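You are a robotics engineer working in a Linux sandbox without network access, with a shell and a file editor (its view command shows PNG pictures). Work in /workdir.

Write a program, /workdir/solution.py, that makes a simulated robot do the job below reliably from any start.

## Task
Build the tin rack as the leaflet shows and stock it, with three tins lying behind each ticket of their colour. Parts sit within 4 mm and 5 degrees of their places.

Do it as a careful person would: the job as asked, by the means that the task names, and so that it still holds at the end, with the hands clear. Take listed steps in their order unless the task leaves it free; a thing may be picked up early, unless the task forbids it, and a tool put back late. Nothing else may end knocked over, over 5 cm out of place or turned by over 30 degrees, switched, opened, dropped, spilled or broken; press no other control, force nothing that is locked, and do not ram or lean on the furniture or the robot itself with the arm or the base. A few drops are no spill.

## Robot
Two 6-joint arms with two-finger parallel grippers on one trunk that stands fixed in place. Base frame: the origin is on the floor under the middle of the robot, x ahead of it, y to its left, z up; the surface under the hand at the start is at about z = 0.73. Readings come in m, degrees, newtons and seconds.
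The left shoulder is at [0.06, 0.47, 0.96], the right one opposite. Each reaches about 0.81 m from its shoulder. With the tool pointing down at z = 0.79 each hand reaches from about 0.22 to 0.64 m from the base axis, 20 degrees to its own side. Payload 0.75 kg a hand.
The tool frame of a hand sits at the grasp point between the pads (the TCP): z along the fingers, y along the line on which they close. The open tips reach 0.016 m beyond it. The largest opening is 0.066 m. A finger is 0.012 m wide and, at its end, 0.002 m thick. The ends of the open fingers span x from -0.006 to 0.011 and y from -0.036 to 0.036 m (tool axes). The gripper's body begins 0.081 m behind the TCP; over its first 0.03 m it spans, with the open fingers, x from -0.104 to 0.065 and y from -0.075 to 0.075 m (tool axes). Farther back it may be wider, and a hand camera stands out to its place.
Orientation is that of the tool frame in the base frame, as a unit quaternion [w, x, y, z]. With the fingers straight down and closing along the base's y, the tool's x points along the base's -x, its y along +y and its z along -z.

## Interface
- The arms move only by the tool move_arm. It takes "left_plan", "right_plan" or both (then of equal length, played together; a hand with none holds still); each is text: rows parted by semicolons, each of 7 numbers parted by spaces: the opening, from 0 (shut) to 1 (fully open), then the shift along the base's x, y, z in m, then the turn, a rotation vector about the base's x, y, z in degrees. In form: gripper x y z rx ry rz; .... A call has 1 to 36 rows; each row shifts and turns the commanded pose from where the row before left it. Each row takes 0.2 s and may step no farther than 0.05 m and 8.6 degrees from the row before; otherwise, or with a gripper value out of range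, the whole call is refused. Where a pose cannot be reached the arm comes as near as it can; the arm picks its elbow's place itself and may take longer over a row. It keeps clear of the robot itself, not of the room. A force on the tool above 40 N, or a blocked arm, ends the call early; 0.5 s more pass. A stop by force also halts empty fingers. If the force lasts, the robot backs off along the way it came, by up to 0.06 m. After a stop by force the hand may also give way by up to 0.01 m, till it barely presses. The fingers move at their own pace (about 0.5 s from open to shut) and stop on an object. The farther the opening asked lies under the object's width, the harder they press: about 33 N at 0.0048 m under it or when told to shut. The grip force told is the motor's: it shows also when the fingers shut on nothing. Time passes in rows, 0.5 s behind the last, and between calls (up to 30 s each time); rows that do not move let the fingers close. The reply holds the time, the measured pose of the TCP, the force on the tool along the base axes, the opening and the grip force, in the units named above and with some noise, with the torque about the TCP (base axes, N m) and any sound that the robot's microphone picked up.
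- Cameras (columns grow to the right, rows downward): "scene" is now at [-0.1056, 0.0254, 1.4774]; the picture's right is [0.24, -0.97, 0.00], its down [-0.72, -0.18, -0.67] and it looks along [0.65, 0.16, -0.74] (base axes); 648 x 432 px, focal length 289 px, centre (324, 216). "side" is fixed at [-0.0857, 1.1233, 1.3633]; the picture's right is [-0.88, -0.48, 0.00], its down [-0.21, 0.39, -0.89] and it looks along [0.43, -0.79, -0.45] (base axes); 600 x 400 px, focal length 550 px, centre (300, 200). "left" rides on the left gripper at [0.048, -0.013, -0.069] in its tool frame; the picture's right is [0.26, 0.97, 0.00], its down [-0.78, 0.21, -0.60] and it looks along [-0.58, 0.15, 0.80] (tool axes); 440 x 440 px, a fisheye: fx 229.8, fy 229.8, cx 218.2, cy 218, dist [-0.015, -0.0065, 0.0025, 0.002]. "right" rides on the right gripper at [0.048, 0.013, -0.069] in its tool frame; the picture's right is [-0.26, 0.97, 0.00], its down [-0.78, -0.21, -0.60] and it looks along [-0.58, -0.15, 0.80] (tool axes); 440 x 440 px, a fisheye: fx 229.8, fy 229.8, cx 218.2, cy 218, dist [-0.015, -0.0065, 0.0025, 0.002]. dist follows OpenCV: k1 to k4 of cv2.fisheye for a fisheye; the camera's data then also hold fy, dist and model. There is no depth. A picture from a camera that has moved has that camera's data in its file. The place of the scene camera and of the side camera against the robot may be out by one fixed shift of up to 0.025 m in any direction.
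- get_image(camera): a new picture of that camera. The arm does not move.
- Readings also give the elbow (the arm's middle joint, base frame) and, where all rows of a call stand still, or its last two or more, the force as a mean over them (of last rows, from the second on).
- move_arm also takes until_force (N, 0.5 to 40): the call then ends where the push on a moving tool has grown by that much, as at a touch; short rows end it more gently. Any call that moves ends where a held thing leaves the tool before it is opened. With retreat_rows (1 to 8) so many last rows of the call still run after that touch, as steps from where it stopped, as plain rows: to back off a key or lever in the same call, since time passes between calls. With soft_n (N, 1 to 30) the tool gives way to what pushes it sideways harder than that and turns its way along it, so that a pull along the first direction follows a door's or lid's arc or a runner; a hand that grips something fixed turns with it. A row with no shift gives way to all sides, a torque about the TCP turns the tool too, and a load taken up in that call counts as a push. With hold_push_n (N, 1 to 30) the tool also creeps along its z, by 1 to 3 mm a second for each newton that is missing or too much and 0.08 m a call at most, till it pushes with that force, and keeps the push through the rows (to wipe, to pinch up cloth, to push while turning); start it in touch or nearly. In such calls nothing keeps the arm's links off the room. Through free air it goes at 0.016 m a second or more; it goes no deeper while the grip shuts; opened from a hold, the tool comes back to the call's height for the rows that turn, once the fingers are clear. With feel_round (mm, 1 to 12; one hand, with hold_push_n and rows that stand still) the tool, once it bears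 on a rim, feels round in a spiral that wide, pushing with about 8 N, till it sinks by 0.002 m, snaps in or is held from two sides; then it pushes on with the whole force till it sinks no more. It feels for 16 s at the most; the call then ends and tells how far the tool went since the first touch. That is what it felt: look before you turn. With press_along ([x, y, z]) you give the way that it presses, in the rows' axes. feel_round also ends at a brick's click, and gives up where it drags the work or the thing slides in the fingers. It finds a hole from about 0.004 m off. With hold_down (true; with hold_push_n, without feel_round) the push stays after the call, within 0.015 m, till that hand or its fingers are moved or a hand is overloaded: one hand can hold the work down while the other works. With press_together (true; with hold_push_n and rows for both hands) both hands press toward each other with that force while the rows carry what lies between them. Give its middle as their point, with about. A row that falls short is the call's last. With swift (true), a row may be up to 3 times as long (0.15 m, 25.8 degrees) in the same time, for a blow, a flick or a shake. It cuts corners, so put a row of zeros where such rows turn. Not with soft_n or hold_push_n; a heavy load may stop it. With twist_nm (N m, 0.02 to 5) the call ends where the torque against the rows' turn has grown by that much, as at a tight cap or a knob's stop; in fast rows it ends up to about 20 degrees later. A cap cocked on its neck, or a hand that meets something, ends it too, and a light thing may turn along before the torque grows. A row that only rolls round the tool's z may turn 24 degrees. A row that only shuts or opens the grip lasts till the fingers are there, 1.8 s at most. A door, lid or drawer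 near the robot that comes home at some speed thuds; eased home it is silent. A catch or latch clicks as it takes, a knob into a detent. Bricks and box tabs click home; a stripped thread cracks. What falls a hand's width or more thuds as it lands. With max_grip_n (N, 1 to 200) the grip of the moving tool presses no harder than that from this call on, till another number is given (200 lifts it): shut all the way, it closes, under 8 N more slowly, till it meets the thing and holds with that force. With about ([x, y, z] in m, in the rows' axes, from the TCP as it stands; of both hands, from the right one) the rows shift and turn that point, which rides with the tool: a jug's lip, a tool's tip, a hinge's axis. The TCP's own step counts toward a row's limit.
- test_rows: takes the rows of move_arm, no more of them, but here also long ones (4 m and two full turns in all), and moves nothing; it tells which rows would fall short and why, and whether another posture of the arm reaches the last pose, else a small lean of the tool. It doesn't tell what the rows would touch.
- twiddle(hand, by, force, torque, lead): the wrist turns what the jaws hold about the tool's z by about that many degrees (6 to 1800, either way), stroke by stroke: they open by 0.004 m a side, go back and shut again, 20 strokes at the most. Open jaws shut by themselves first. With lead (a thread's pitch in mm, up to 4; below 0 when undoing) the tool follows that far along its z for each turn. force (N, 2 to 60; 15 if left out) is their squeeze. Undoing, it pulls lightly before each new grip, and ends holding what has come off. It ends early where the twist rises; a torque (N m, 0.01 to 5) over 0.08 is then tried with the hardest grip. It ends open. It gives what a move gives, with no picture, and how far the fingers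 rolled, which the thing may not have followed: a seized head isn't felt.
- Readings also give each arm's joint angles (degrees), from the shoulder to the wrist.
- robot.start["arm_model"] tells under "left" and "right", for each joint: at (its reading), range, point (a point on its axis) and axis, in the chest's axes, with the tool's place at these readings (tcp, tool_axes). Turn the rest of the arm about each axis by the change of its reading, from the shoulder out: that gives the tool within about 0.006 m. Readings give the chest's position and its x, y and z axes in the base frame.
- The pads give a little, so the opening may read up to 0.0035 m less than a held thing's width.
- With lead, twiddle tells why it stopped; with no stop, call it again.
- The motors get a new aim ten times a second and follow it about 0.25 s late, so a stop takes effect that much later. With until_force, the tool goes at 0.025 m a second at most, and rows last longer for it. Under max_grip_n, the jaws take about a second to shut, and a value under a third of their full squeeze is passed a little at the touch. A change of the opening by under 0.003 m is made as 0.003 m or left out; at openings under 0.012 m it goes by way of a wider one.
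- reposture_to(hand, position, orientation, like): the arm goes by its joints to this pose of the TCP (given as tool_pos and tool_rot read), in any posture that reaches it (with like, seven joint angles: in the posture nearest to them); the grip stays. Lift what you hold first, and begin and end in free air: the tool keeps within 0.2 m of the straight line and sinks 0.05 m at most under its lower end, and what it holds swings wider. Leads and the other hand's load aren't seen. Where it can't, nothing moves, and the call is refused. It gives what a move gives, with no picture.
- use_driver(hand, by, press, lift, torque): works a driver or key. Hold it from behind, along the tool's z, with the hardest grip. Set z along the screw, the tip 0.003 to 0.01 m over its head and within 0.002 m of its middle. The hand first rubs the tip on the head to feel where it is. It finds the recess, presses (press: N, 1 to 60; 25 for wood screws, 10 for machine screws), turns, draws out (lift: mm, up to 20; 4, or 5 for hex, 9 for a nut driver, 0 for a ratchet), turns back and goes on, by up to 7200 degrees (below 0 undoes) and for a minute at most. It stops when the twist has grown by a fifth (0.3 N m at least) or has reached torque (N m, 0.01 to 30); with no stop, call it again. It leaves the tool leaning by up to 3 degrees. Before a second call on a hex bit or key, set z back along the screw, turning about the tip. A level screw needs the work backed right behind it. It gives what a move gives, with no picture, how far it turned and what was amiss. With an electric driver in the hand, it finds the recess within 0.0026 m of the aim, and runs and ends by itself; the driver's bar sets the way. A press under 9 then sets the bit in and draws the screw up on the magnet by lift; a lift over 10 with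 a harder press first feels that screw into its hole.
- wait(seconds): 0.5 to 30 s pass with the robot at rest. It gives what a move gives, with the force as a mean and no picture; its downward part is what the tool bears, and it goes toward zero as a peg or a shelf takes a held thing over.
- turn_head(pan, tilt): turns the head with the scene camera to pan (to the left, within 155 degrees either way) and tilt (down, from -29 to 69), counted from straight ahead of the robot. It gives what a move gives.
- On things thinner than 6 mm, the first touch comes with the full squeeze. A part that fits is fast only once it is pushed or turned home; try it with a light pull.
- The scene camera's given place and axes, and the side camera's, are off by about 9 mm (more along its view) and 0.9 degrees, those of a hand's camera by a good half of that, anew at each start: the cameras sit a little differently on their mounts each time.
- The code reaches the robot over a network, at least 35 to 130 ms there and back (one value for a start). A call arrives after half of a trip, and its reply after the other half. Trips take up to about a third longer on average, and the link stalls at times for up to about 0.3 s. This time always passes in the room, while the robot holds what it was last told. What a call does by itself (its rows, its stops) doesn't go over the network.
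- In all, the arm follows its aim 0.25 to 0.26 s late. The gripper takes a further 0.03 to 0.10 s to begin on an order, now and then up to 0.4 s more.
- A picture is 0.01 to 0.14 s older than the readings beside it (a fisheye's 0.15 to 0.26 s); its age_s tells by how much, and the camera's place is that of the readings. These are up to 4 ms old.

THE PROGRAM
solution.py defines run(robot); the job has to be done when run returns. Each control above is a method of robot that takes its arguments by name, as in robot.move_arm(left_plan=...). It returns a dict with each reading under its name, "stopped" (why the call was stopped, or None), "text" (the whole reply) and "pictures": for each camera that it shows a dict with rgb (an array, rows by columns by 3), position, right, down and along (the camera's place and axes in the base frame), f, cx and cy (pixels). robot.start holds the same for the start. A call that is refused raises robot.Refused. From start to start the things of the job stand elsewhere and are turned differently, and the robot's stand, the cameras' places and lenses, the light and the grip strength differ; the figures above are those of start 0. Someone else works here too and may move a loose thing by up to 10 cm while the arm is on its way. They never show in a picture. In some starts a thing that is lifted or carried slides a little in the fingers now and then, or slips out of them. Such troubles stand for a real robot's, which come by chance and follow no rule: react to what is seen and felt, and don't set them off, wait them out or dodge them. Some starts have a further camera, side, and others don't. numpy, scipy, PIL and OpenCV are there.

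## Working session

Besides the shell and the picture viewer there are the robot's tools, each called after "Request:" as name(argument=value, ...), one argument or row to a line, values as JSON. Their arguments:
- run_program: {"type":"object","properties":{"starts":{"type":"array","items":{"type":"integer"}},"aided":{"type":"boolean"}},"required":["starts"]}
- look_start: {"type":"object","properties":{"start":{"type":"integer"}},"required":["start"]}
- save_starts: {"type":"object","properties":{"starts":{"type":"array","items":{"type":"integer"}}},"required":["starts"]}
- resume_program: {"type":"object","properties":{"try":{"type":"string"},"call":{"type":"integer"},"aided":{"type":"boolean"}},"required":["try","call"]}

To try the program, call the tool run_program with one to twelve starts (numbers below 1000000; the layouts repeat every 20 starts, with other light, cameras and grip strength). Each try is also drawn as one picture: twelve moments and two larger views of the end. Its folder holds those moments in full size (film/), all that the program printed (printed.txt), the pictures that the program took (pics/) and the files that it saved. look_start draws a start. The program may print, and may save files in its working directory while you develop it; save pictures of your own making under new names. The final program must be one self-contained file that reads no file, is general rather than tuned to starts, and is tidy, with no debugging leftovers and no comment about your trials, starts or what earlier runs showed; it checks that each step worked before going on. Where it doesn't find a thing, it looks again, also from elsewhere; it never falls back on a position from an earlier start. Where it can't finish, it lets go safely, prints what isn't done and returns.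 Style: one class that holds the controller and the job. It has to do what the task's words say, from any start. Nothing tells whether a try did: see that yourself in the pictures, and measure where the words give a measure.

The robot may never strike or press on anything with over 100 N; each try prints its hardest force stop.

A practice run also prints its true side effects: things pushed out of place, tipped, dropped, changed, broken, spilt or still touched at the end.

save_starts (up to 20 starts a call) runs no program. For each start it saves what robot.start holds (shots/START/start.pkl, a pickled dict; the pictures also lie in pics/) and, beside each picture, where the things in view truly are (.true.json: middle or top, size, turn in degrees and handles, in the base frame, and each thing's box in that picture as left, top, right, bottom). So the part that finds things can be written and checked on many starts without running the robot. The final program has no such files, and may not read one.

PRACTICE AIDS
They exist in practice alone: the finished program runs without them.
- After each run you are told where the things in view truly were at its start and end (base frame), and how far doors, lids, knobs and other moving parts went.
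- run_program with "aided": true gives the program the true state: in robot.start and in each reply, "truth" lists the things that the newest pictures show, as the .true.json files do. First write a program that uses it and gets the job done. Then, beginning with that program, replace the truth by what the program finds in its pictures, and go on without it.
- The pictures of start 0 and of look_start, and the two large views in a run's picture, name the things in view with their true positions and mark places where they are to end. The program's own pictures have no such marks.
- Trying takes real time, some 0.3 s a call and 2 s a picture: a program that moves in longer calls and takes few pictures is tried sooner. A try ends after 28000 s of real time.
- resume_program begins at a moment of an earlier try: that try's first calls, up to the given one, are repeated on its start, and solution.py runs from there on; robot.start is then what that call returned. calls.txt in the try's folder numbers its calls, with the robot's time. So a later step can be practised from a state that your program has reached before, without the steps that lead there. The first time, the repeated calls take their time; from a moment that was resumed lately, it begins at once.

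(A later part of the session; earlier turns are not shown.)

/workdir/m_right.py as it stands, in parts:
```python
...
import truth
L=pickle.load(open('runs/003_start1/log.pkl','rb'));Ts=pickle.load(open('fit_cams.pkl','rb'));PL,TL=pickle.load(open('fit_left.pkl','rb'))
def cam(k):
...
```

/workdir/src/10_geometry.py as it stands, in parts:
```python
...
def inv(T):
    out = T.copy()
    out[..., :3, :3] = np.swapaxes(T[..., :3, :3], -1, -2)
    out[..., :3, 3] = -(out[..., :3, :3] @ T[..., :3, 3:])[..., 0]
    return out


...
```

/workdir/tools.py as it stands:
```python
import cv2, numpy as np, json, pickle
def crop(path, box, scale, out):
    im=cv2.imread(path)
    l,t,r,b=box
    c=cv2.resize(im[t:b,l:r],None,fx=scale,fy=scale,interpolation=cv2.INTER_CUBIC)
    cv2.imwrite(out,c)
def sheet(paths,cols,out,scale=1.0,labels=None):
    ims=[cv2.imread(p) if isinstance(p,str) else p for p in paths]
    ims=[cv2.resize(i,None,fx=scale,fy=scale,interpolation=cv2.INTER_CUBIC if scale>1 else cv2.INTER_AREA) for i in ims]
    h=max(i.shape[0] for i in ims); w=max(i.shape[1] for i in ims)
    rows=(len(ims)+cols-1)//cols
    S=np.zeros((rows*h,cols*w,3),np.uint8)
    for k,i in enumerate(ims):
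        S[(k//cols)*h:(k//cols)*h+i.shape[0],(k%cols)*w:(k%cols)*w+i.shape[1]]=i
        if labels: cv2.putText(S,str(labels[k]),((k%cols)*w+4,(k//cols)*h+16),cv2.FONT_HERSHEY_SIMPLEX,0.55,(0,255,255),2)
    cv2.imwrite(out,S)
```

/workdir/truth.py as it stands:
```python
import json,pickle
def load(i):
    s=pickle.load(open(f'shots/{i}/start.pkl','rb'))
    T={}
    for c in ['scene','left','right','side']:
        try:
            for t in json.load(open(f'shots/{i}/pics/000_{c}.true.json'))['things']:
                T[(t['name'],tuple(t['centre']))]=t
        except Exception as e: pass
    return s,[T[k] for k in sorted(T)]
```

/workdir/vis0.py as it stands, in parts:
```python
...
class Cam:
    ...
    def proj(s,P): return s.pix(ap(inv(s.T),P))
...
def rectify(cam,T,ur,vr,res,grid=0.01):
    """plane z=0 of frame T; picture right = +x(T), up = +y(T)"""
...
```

View /workdir/v/a.png

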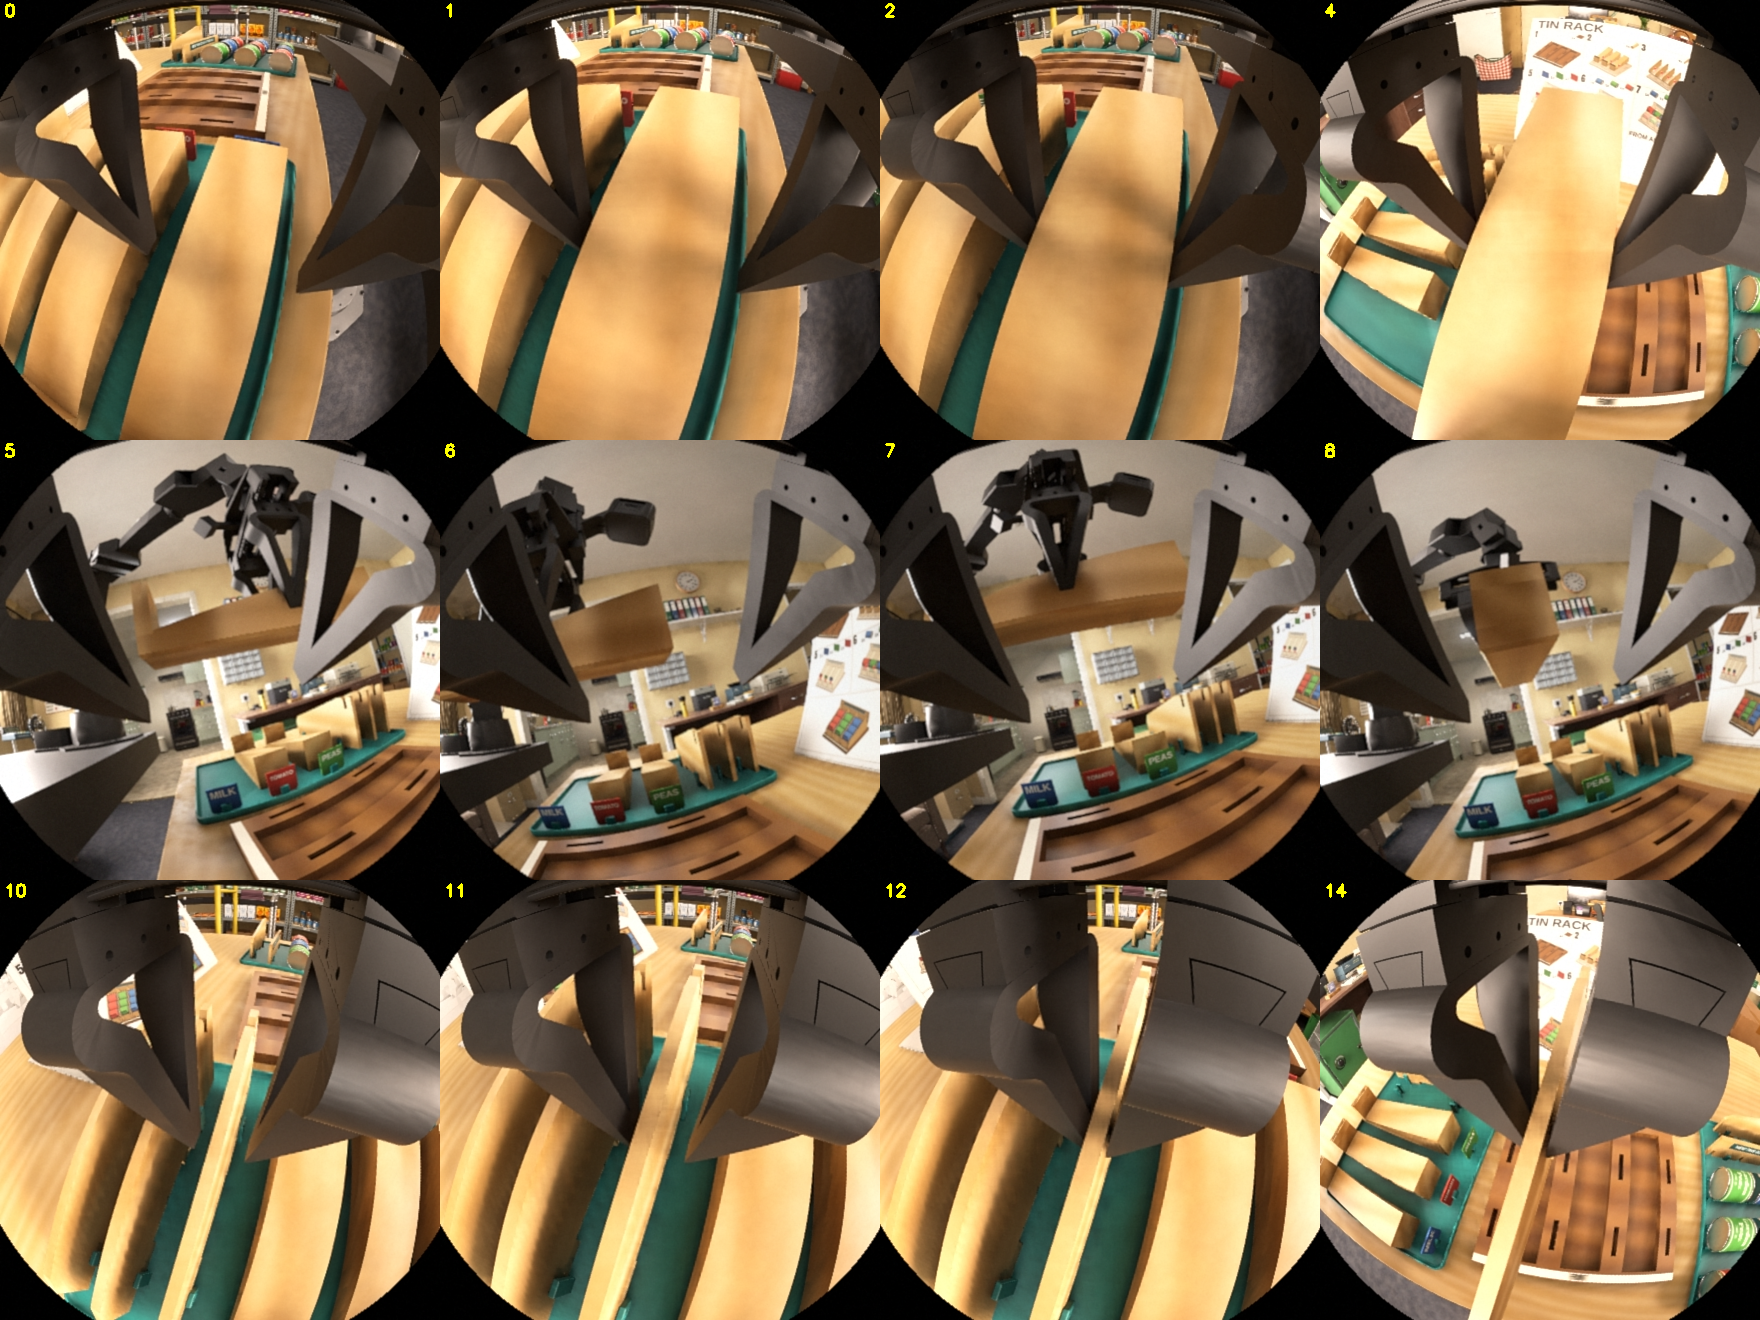

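View /workdir/v/b.png

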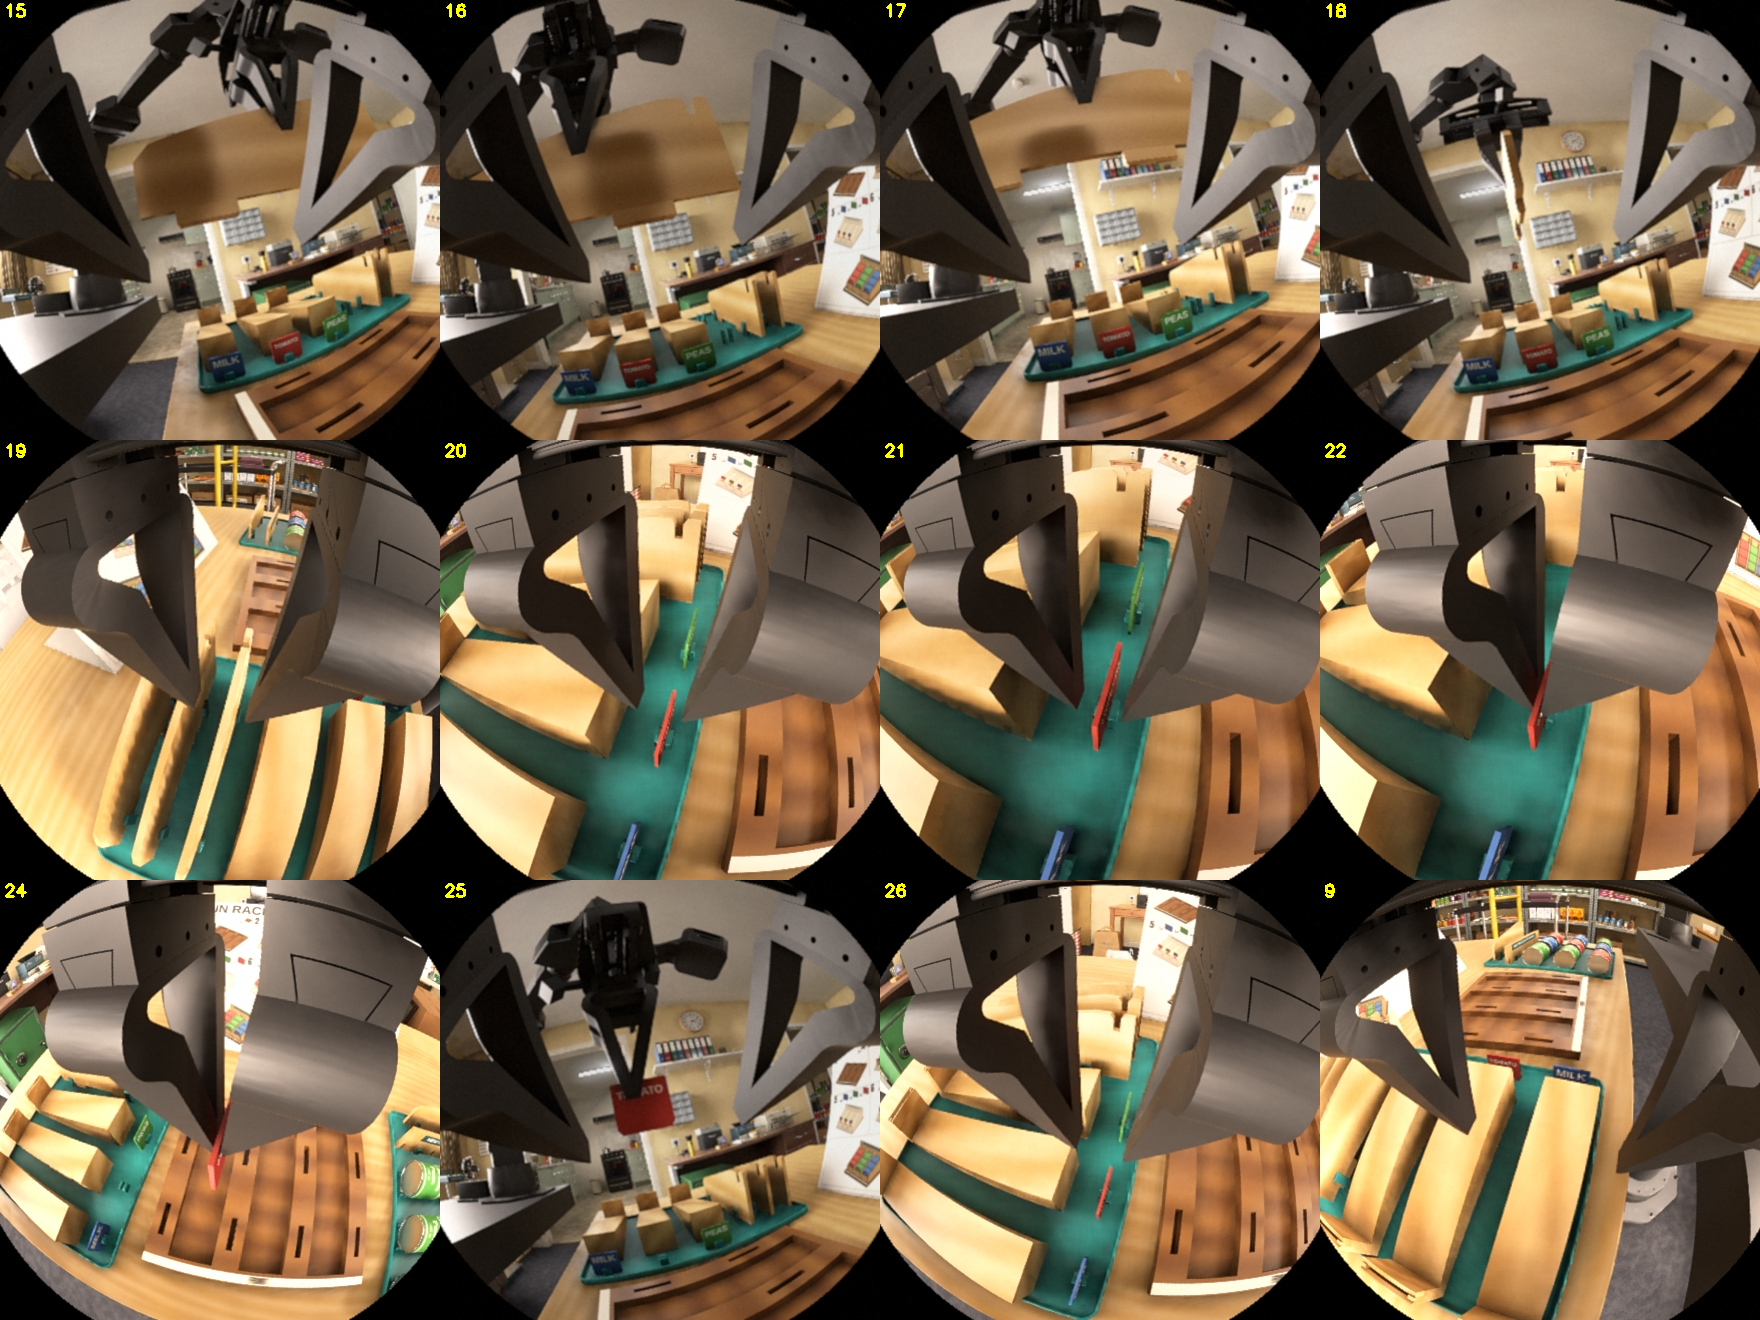

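```bash
cd /workdir && cat > a_show.py <<'E'
from shapes0 import *
from tools import *
L=[l for l in pickle.load(open('runs/005_start1/log.pkl','rb')) if 'pic' in l];s=pickle.load(open('shots/1/start.pkl','rb'))
A={h:Arm(s['arm_model'][h],np.array(s['chest position'])) for h in('left','right')}
X={'left':np.array([ 0.21,-0.37,0.65,0.53,-2.35,-0.42,1.56,3.08,-0.01,-0.45,-0.05,-0.05]),'right':np.array([-0.66,-1.4,1.08,2.36,-0.83,3.41,1.22,-5.6,3.76,0.1,-0.2,-0.05])}
def tool(h,st):
    q=np.array(st[h+'_joint angles'])[[0,1,3,4,5,6]];p,R=A[h].fk(q+X[h][:6]);return T_(R,p)
def cam(l):
    h=l['cam'];c=Cam(l['pic']);q=np.array(l['state'][h+'_joint angles'])[[0,1,3,4,5,6]];p0,R0=A[h].fk(q);x=X[h]
    c.T=tool(h,l['state'])@inv(T_(R0,p0))@c.T0@ex(np.r_[x[6:9]*1e-3,np.radians(x[9:12])]);return c
def gam(i): return ((i/255.)**0.7*255).astype(np.uint8)
S=[[-1,0,0],[0,0,-1],[0,-1,0]]
def side(k,y,ur,vr,res=0.0002): return gam(rectify(cam(L[k]),tool('left',L[k]['state'])@T_(np.array(S),(0,y,0)),ur,vr,res))
if __name__=='__main__':
    def cr(k,l,t,r,b): return cv2.resize(gam(cv2.rotate(cv2.cvtColor(L[k]['pic']['rgb'],cv2.COLOR_RGB2BGR),cv2.ROTATE_180))[t:b,l:r],(560,400),interpolation=cv2.INTER_CUBIC)
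    sheet([side(15,-.003,(-.13,-.018),(-.1,-.02)),side(16,-.003,(-.0,.112),(-.1,-.02)),side(25,0,(-.056,.056),(-.06,.02)),
       side(5,-.025,(-.135,-.023),(-.05,.03)),side(6,-.025,(0,.112),(-.05,.03)),cr(8,130,110,326,250),cr(18,150,175,234,235),cr(17,215,135,299,195),cr(16,265,255,377,335)],3,'v/a.png')
E
python a_show.py
```

```text
(no output)
```

View /workdir/v/a.png

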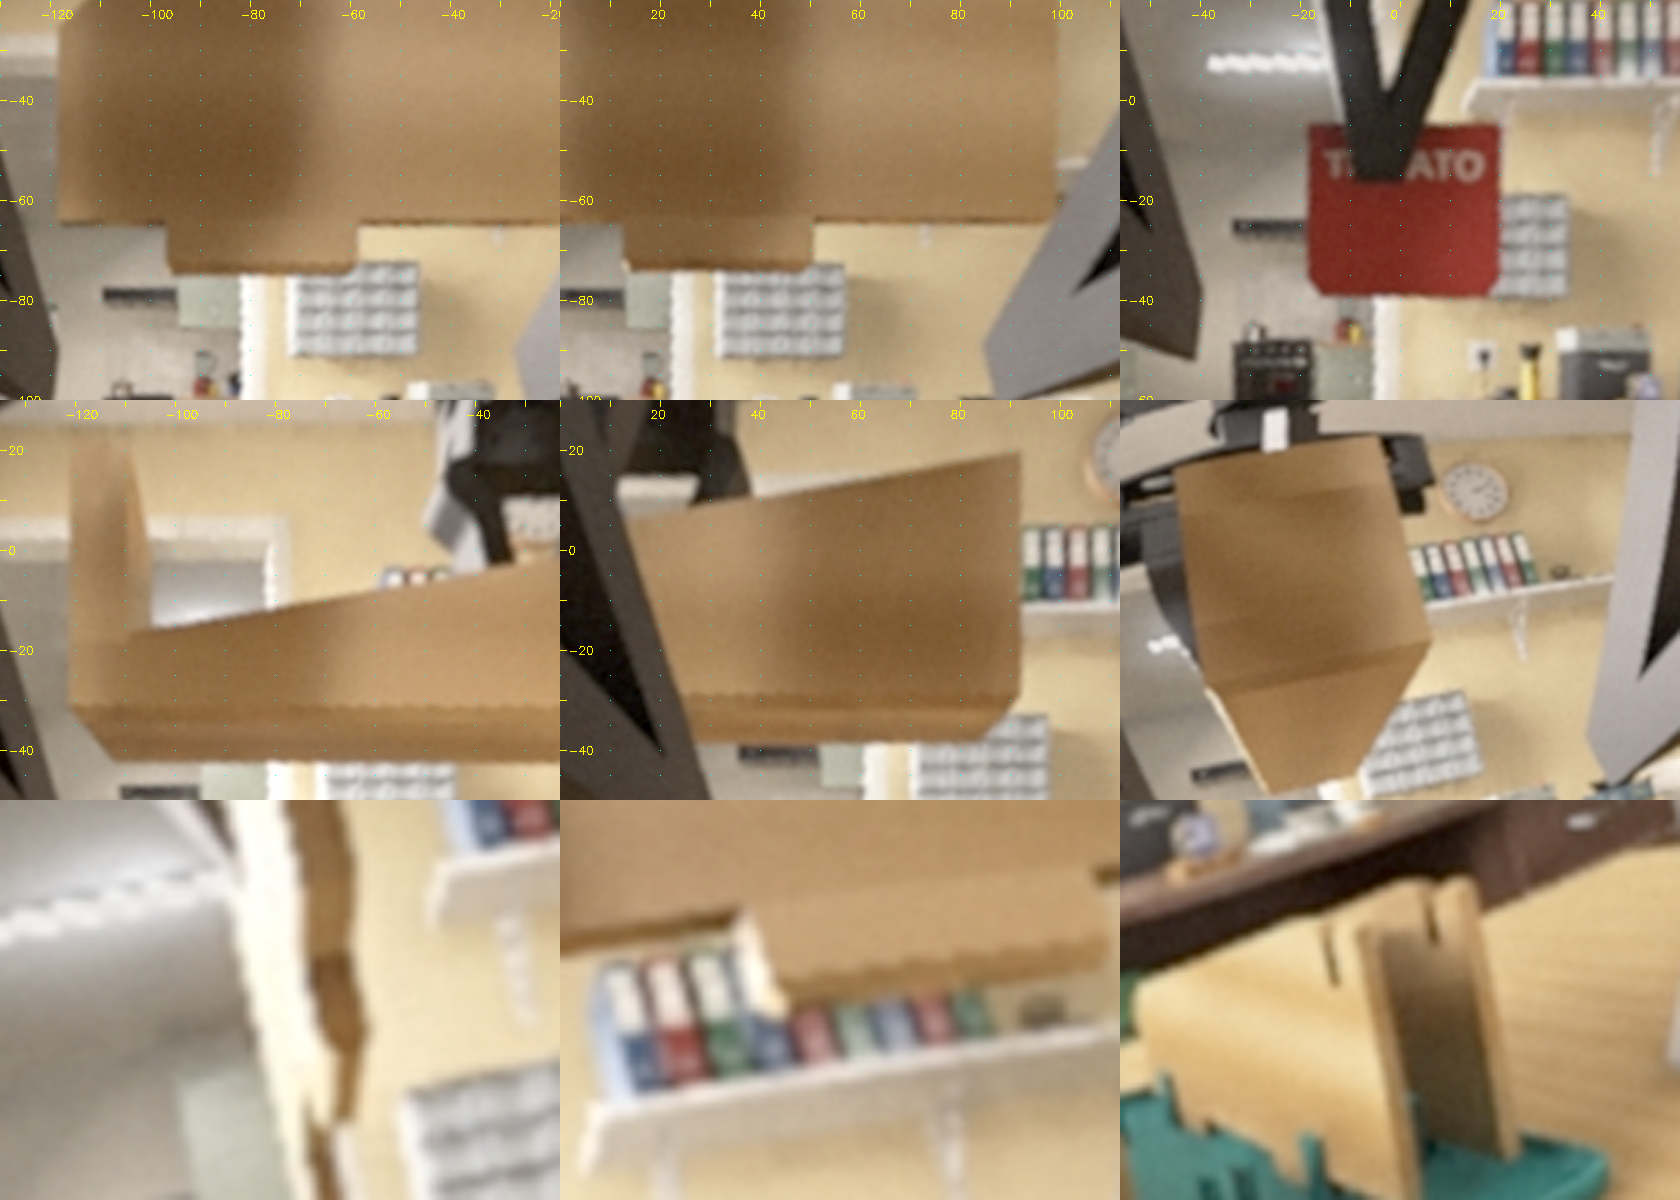

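```bash
cd /workdir
cat > a_tray.py <<'E'
from shapes0 import *
from tools import *
L=pickle.load(open('runs/003_start1/log.pkl','rb'));C=pickle.load(open('fit_cams.pkl','rb'))
def cam(k):
    c=Cam(L[k]['pic']);c.T=C[k];return c
import a_show
TL=T_(p=(0.31,0.367,0.74));TR=T_(rz(-2),(0.386,-0.292,0.74))
F=T_(rz(-90))
ims=[rectify(cam(17),TL@F,(-.16,.2),(-.08,.34),0.00075),rectify(a_show.cam(a_show.L[24]),TL@F,(-.16,.2),(-.08,.34),0.00075),rectify(cam(25),TL@F,(-.16,.2),(-.08,.34),0.00075),
 rectify(cam(32),TR@F,(-.18,.18),(-.16,.26),0.00075),rectify(cam(33),TR@F,(-.18,.18),(-.16,.26),0.00075),rectify(cam(38),TR@F,(-.18,.18),(-.16,.26),0.00075)]
sheet(ims,3,'v/a.png')
def unroll(c,T):
    u=np.arange(-.045,.045,0.00015);a=np.radians(np.arange(60,-90,-0.4));U,A=np.meshgrid(u,a)
    uv=c.proj(ap(T,np.stack([.027*np.sin(A),-U,.027*np.cos(A)],-1))).astype(np.float32)
    im=cv2.remap(cv2.cvtColor(c.rgb,cv2.COLOR_RGB2BGR),uv[...,0],uv[...,1],cv2.INTER_CUBIC)
    for k in range(-40,41,5):
        x=int((k+45)/0.15);cv2.line(im,(x,180),(x,195),(0,255,255),1);cv2.putText(im,str(k),(x-10,210),0,0.38,(0,255,255),1)
    return im
sheet([unroll(cam(k),TR@T_(p=(x,y,0.021))) for k,x,y in((34,.084,0),(36,.084,-.09),(32,0,0))],3,'v/b.png')
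E
python a_tray.py
```

```text
(no output)
```

View /workdir/v/a.png

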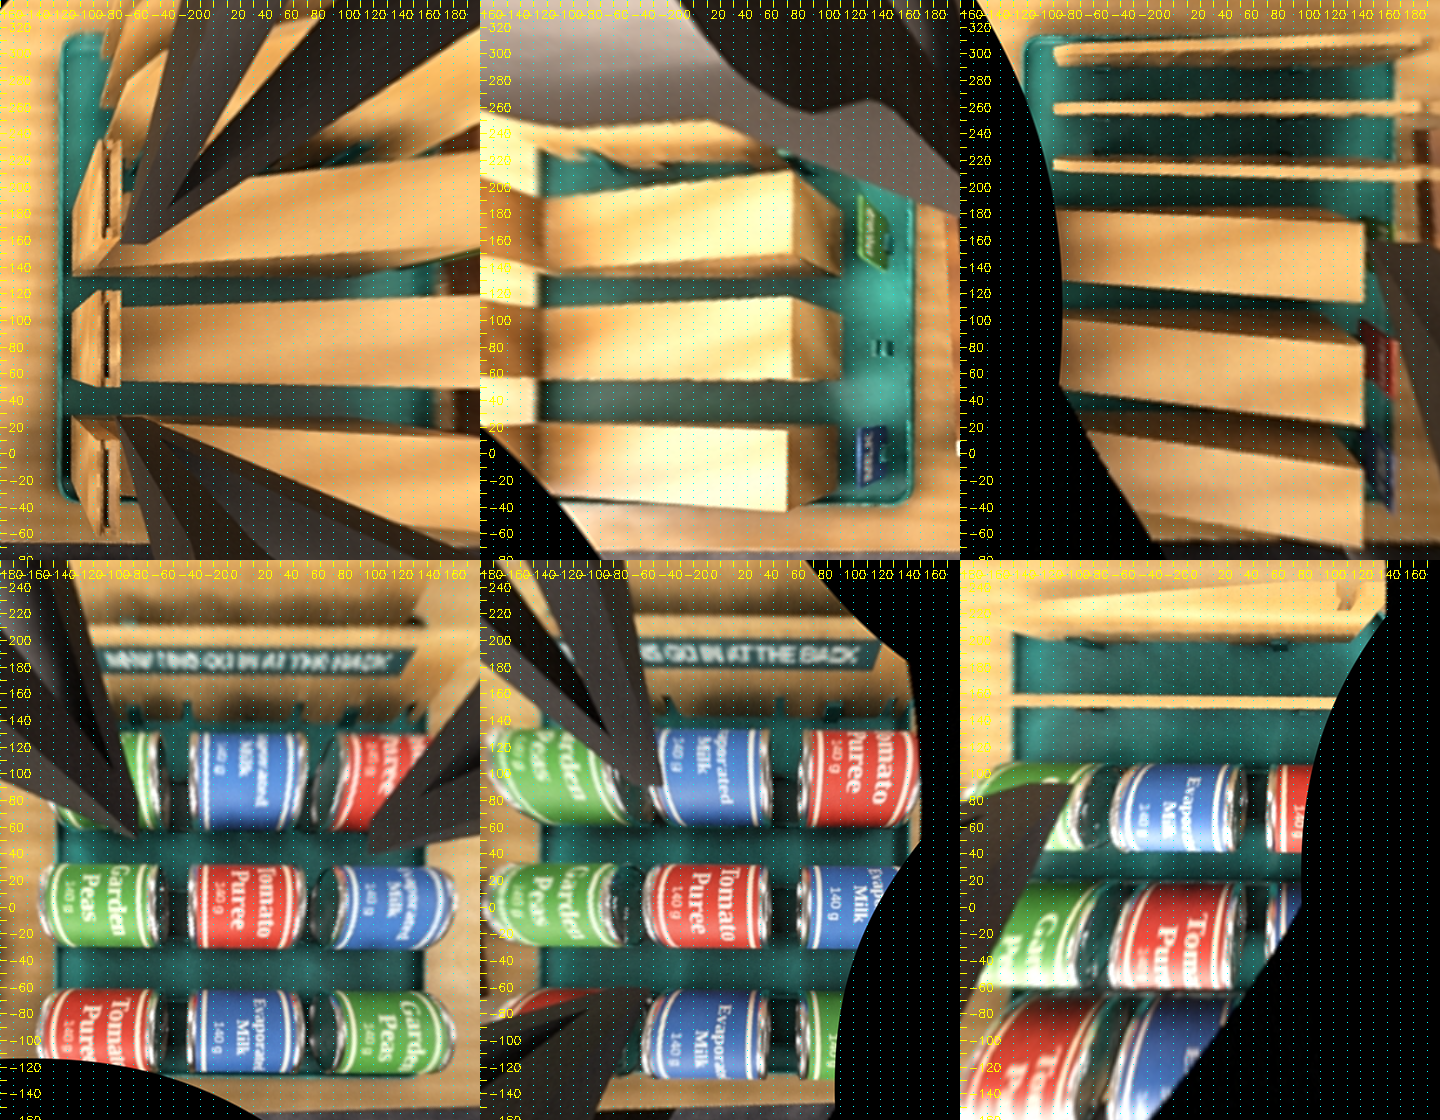

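View /workdir/v/b.png

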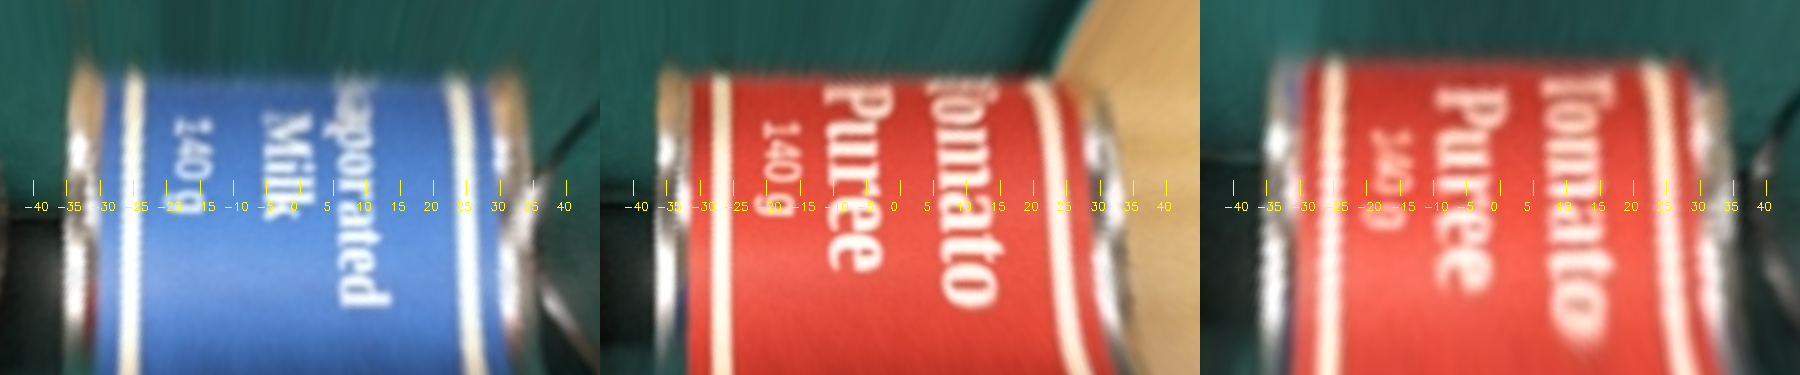

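```bash
cd /workdir && cat > a_top.py <<'E'
from shapes0 import *
from tools import *
from truth import load
ims=[]
for i in range(20):
    s,T=load(i);b=[t for t in T if 'base' in t['name']][0]['centre']
    im=rectify(Cam(s['pictures']['scene']),T_(rz(-90),(b[0],b[1],0.735)),(-.52,.52),(-.26,.44),0.0029,0)
    cv2.line(im,(0,int(.24/.0029)),(400,int(.24/.0029)),(255,0,255));ims.append(im)
sheet(ims,5,'v/a.png',1,list(range(20)))
E
python a_top.py
```

```text
(no output)
```

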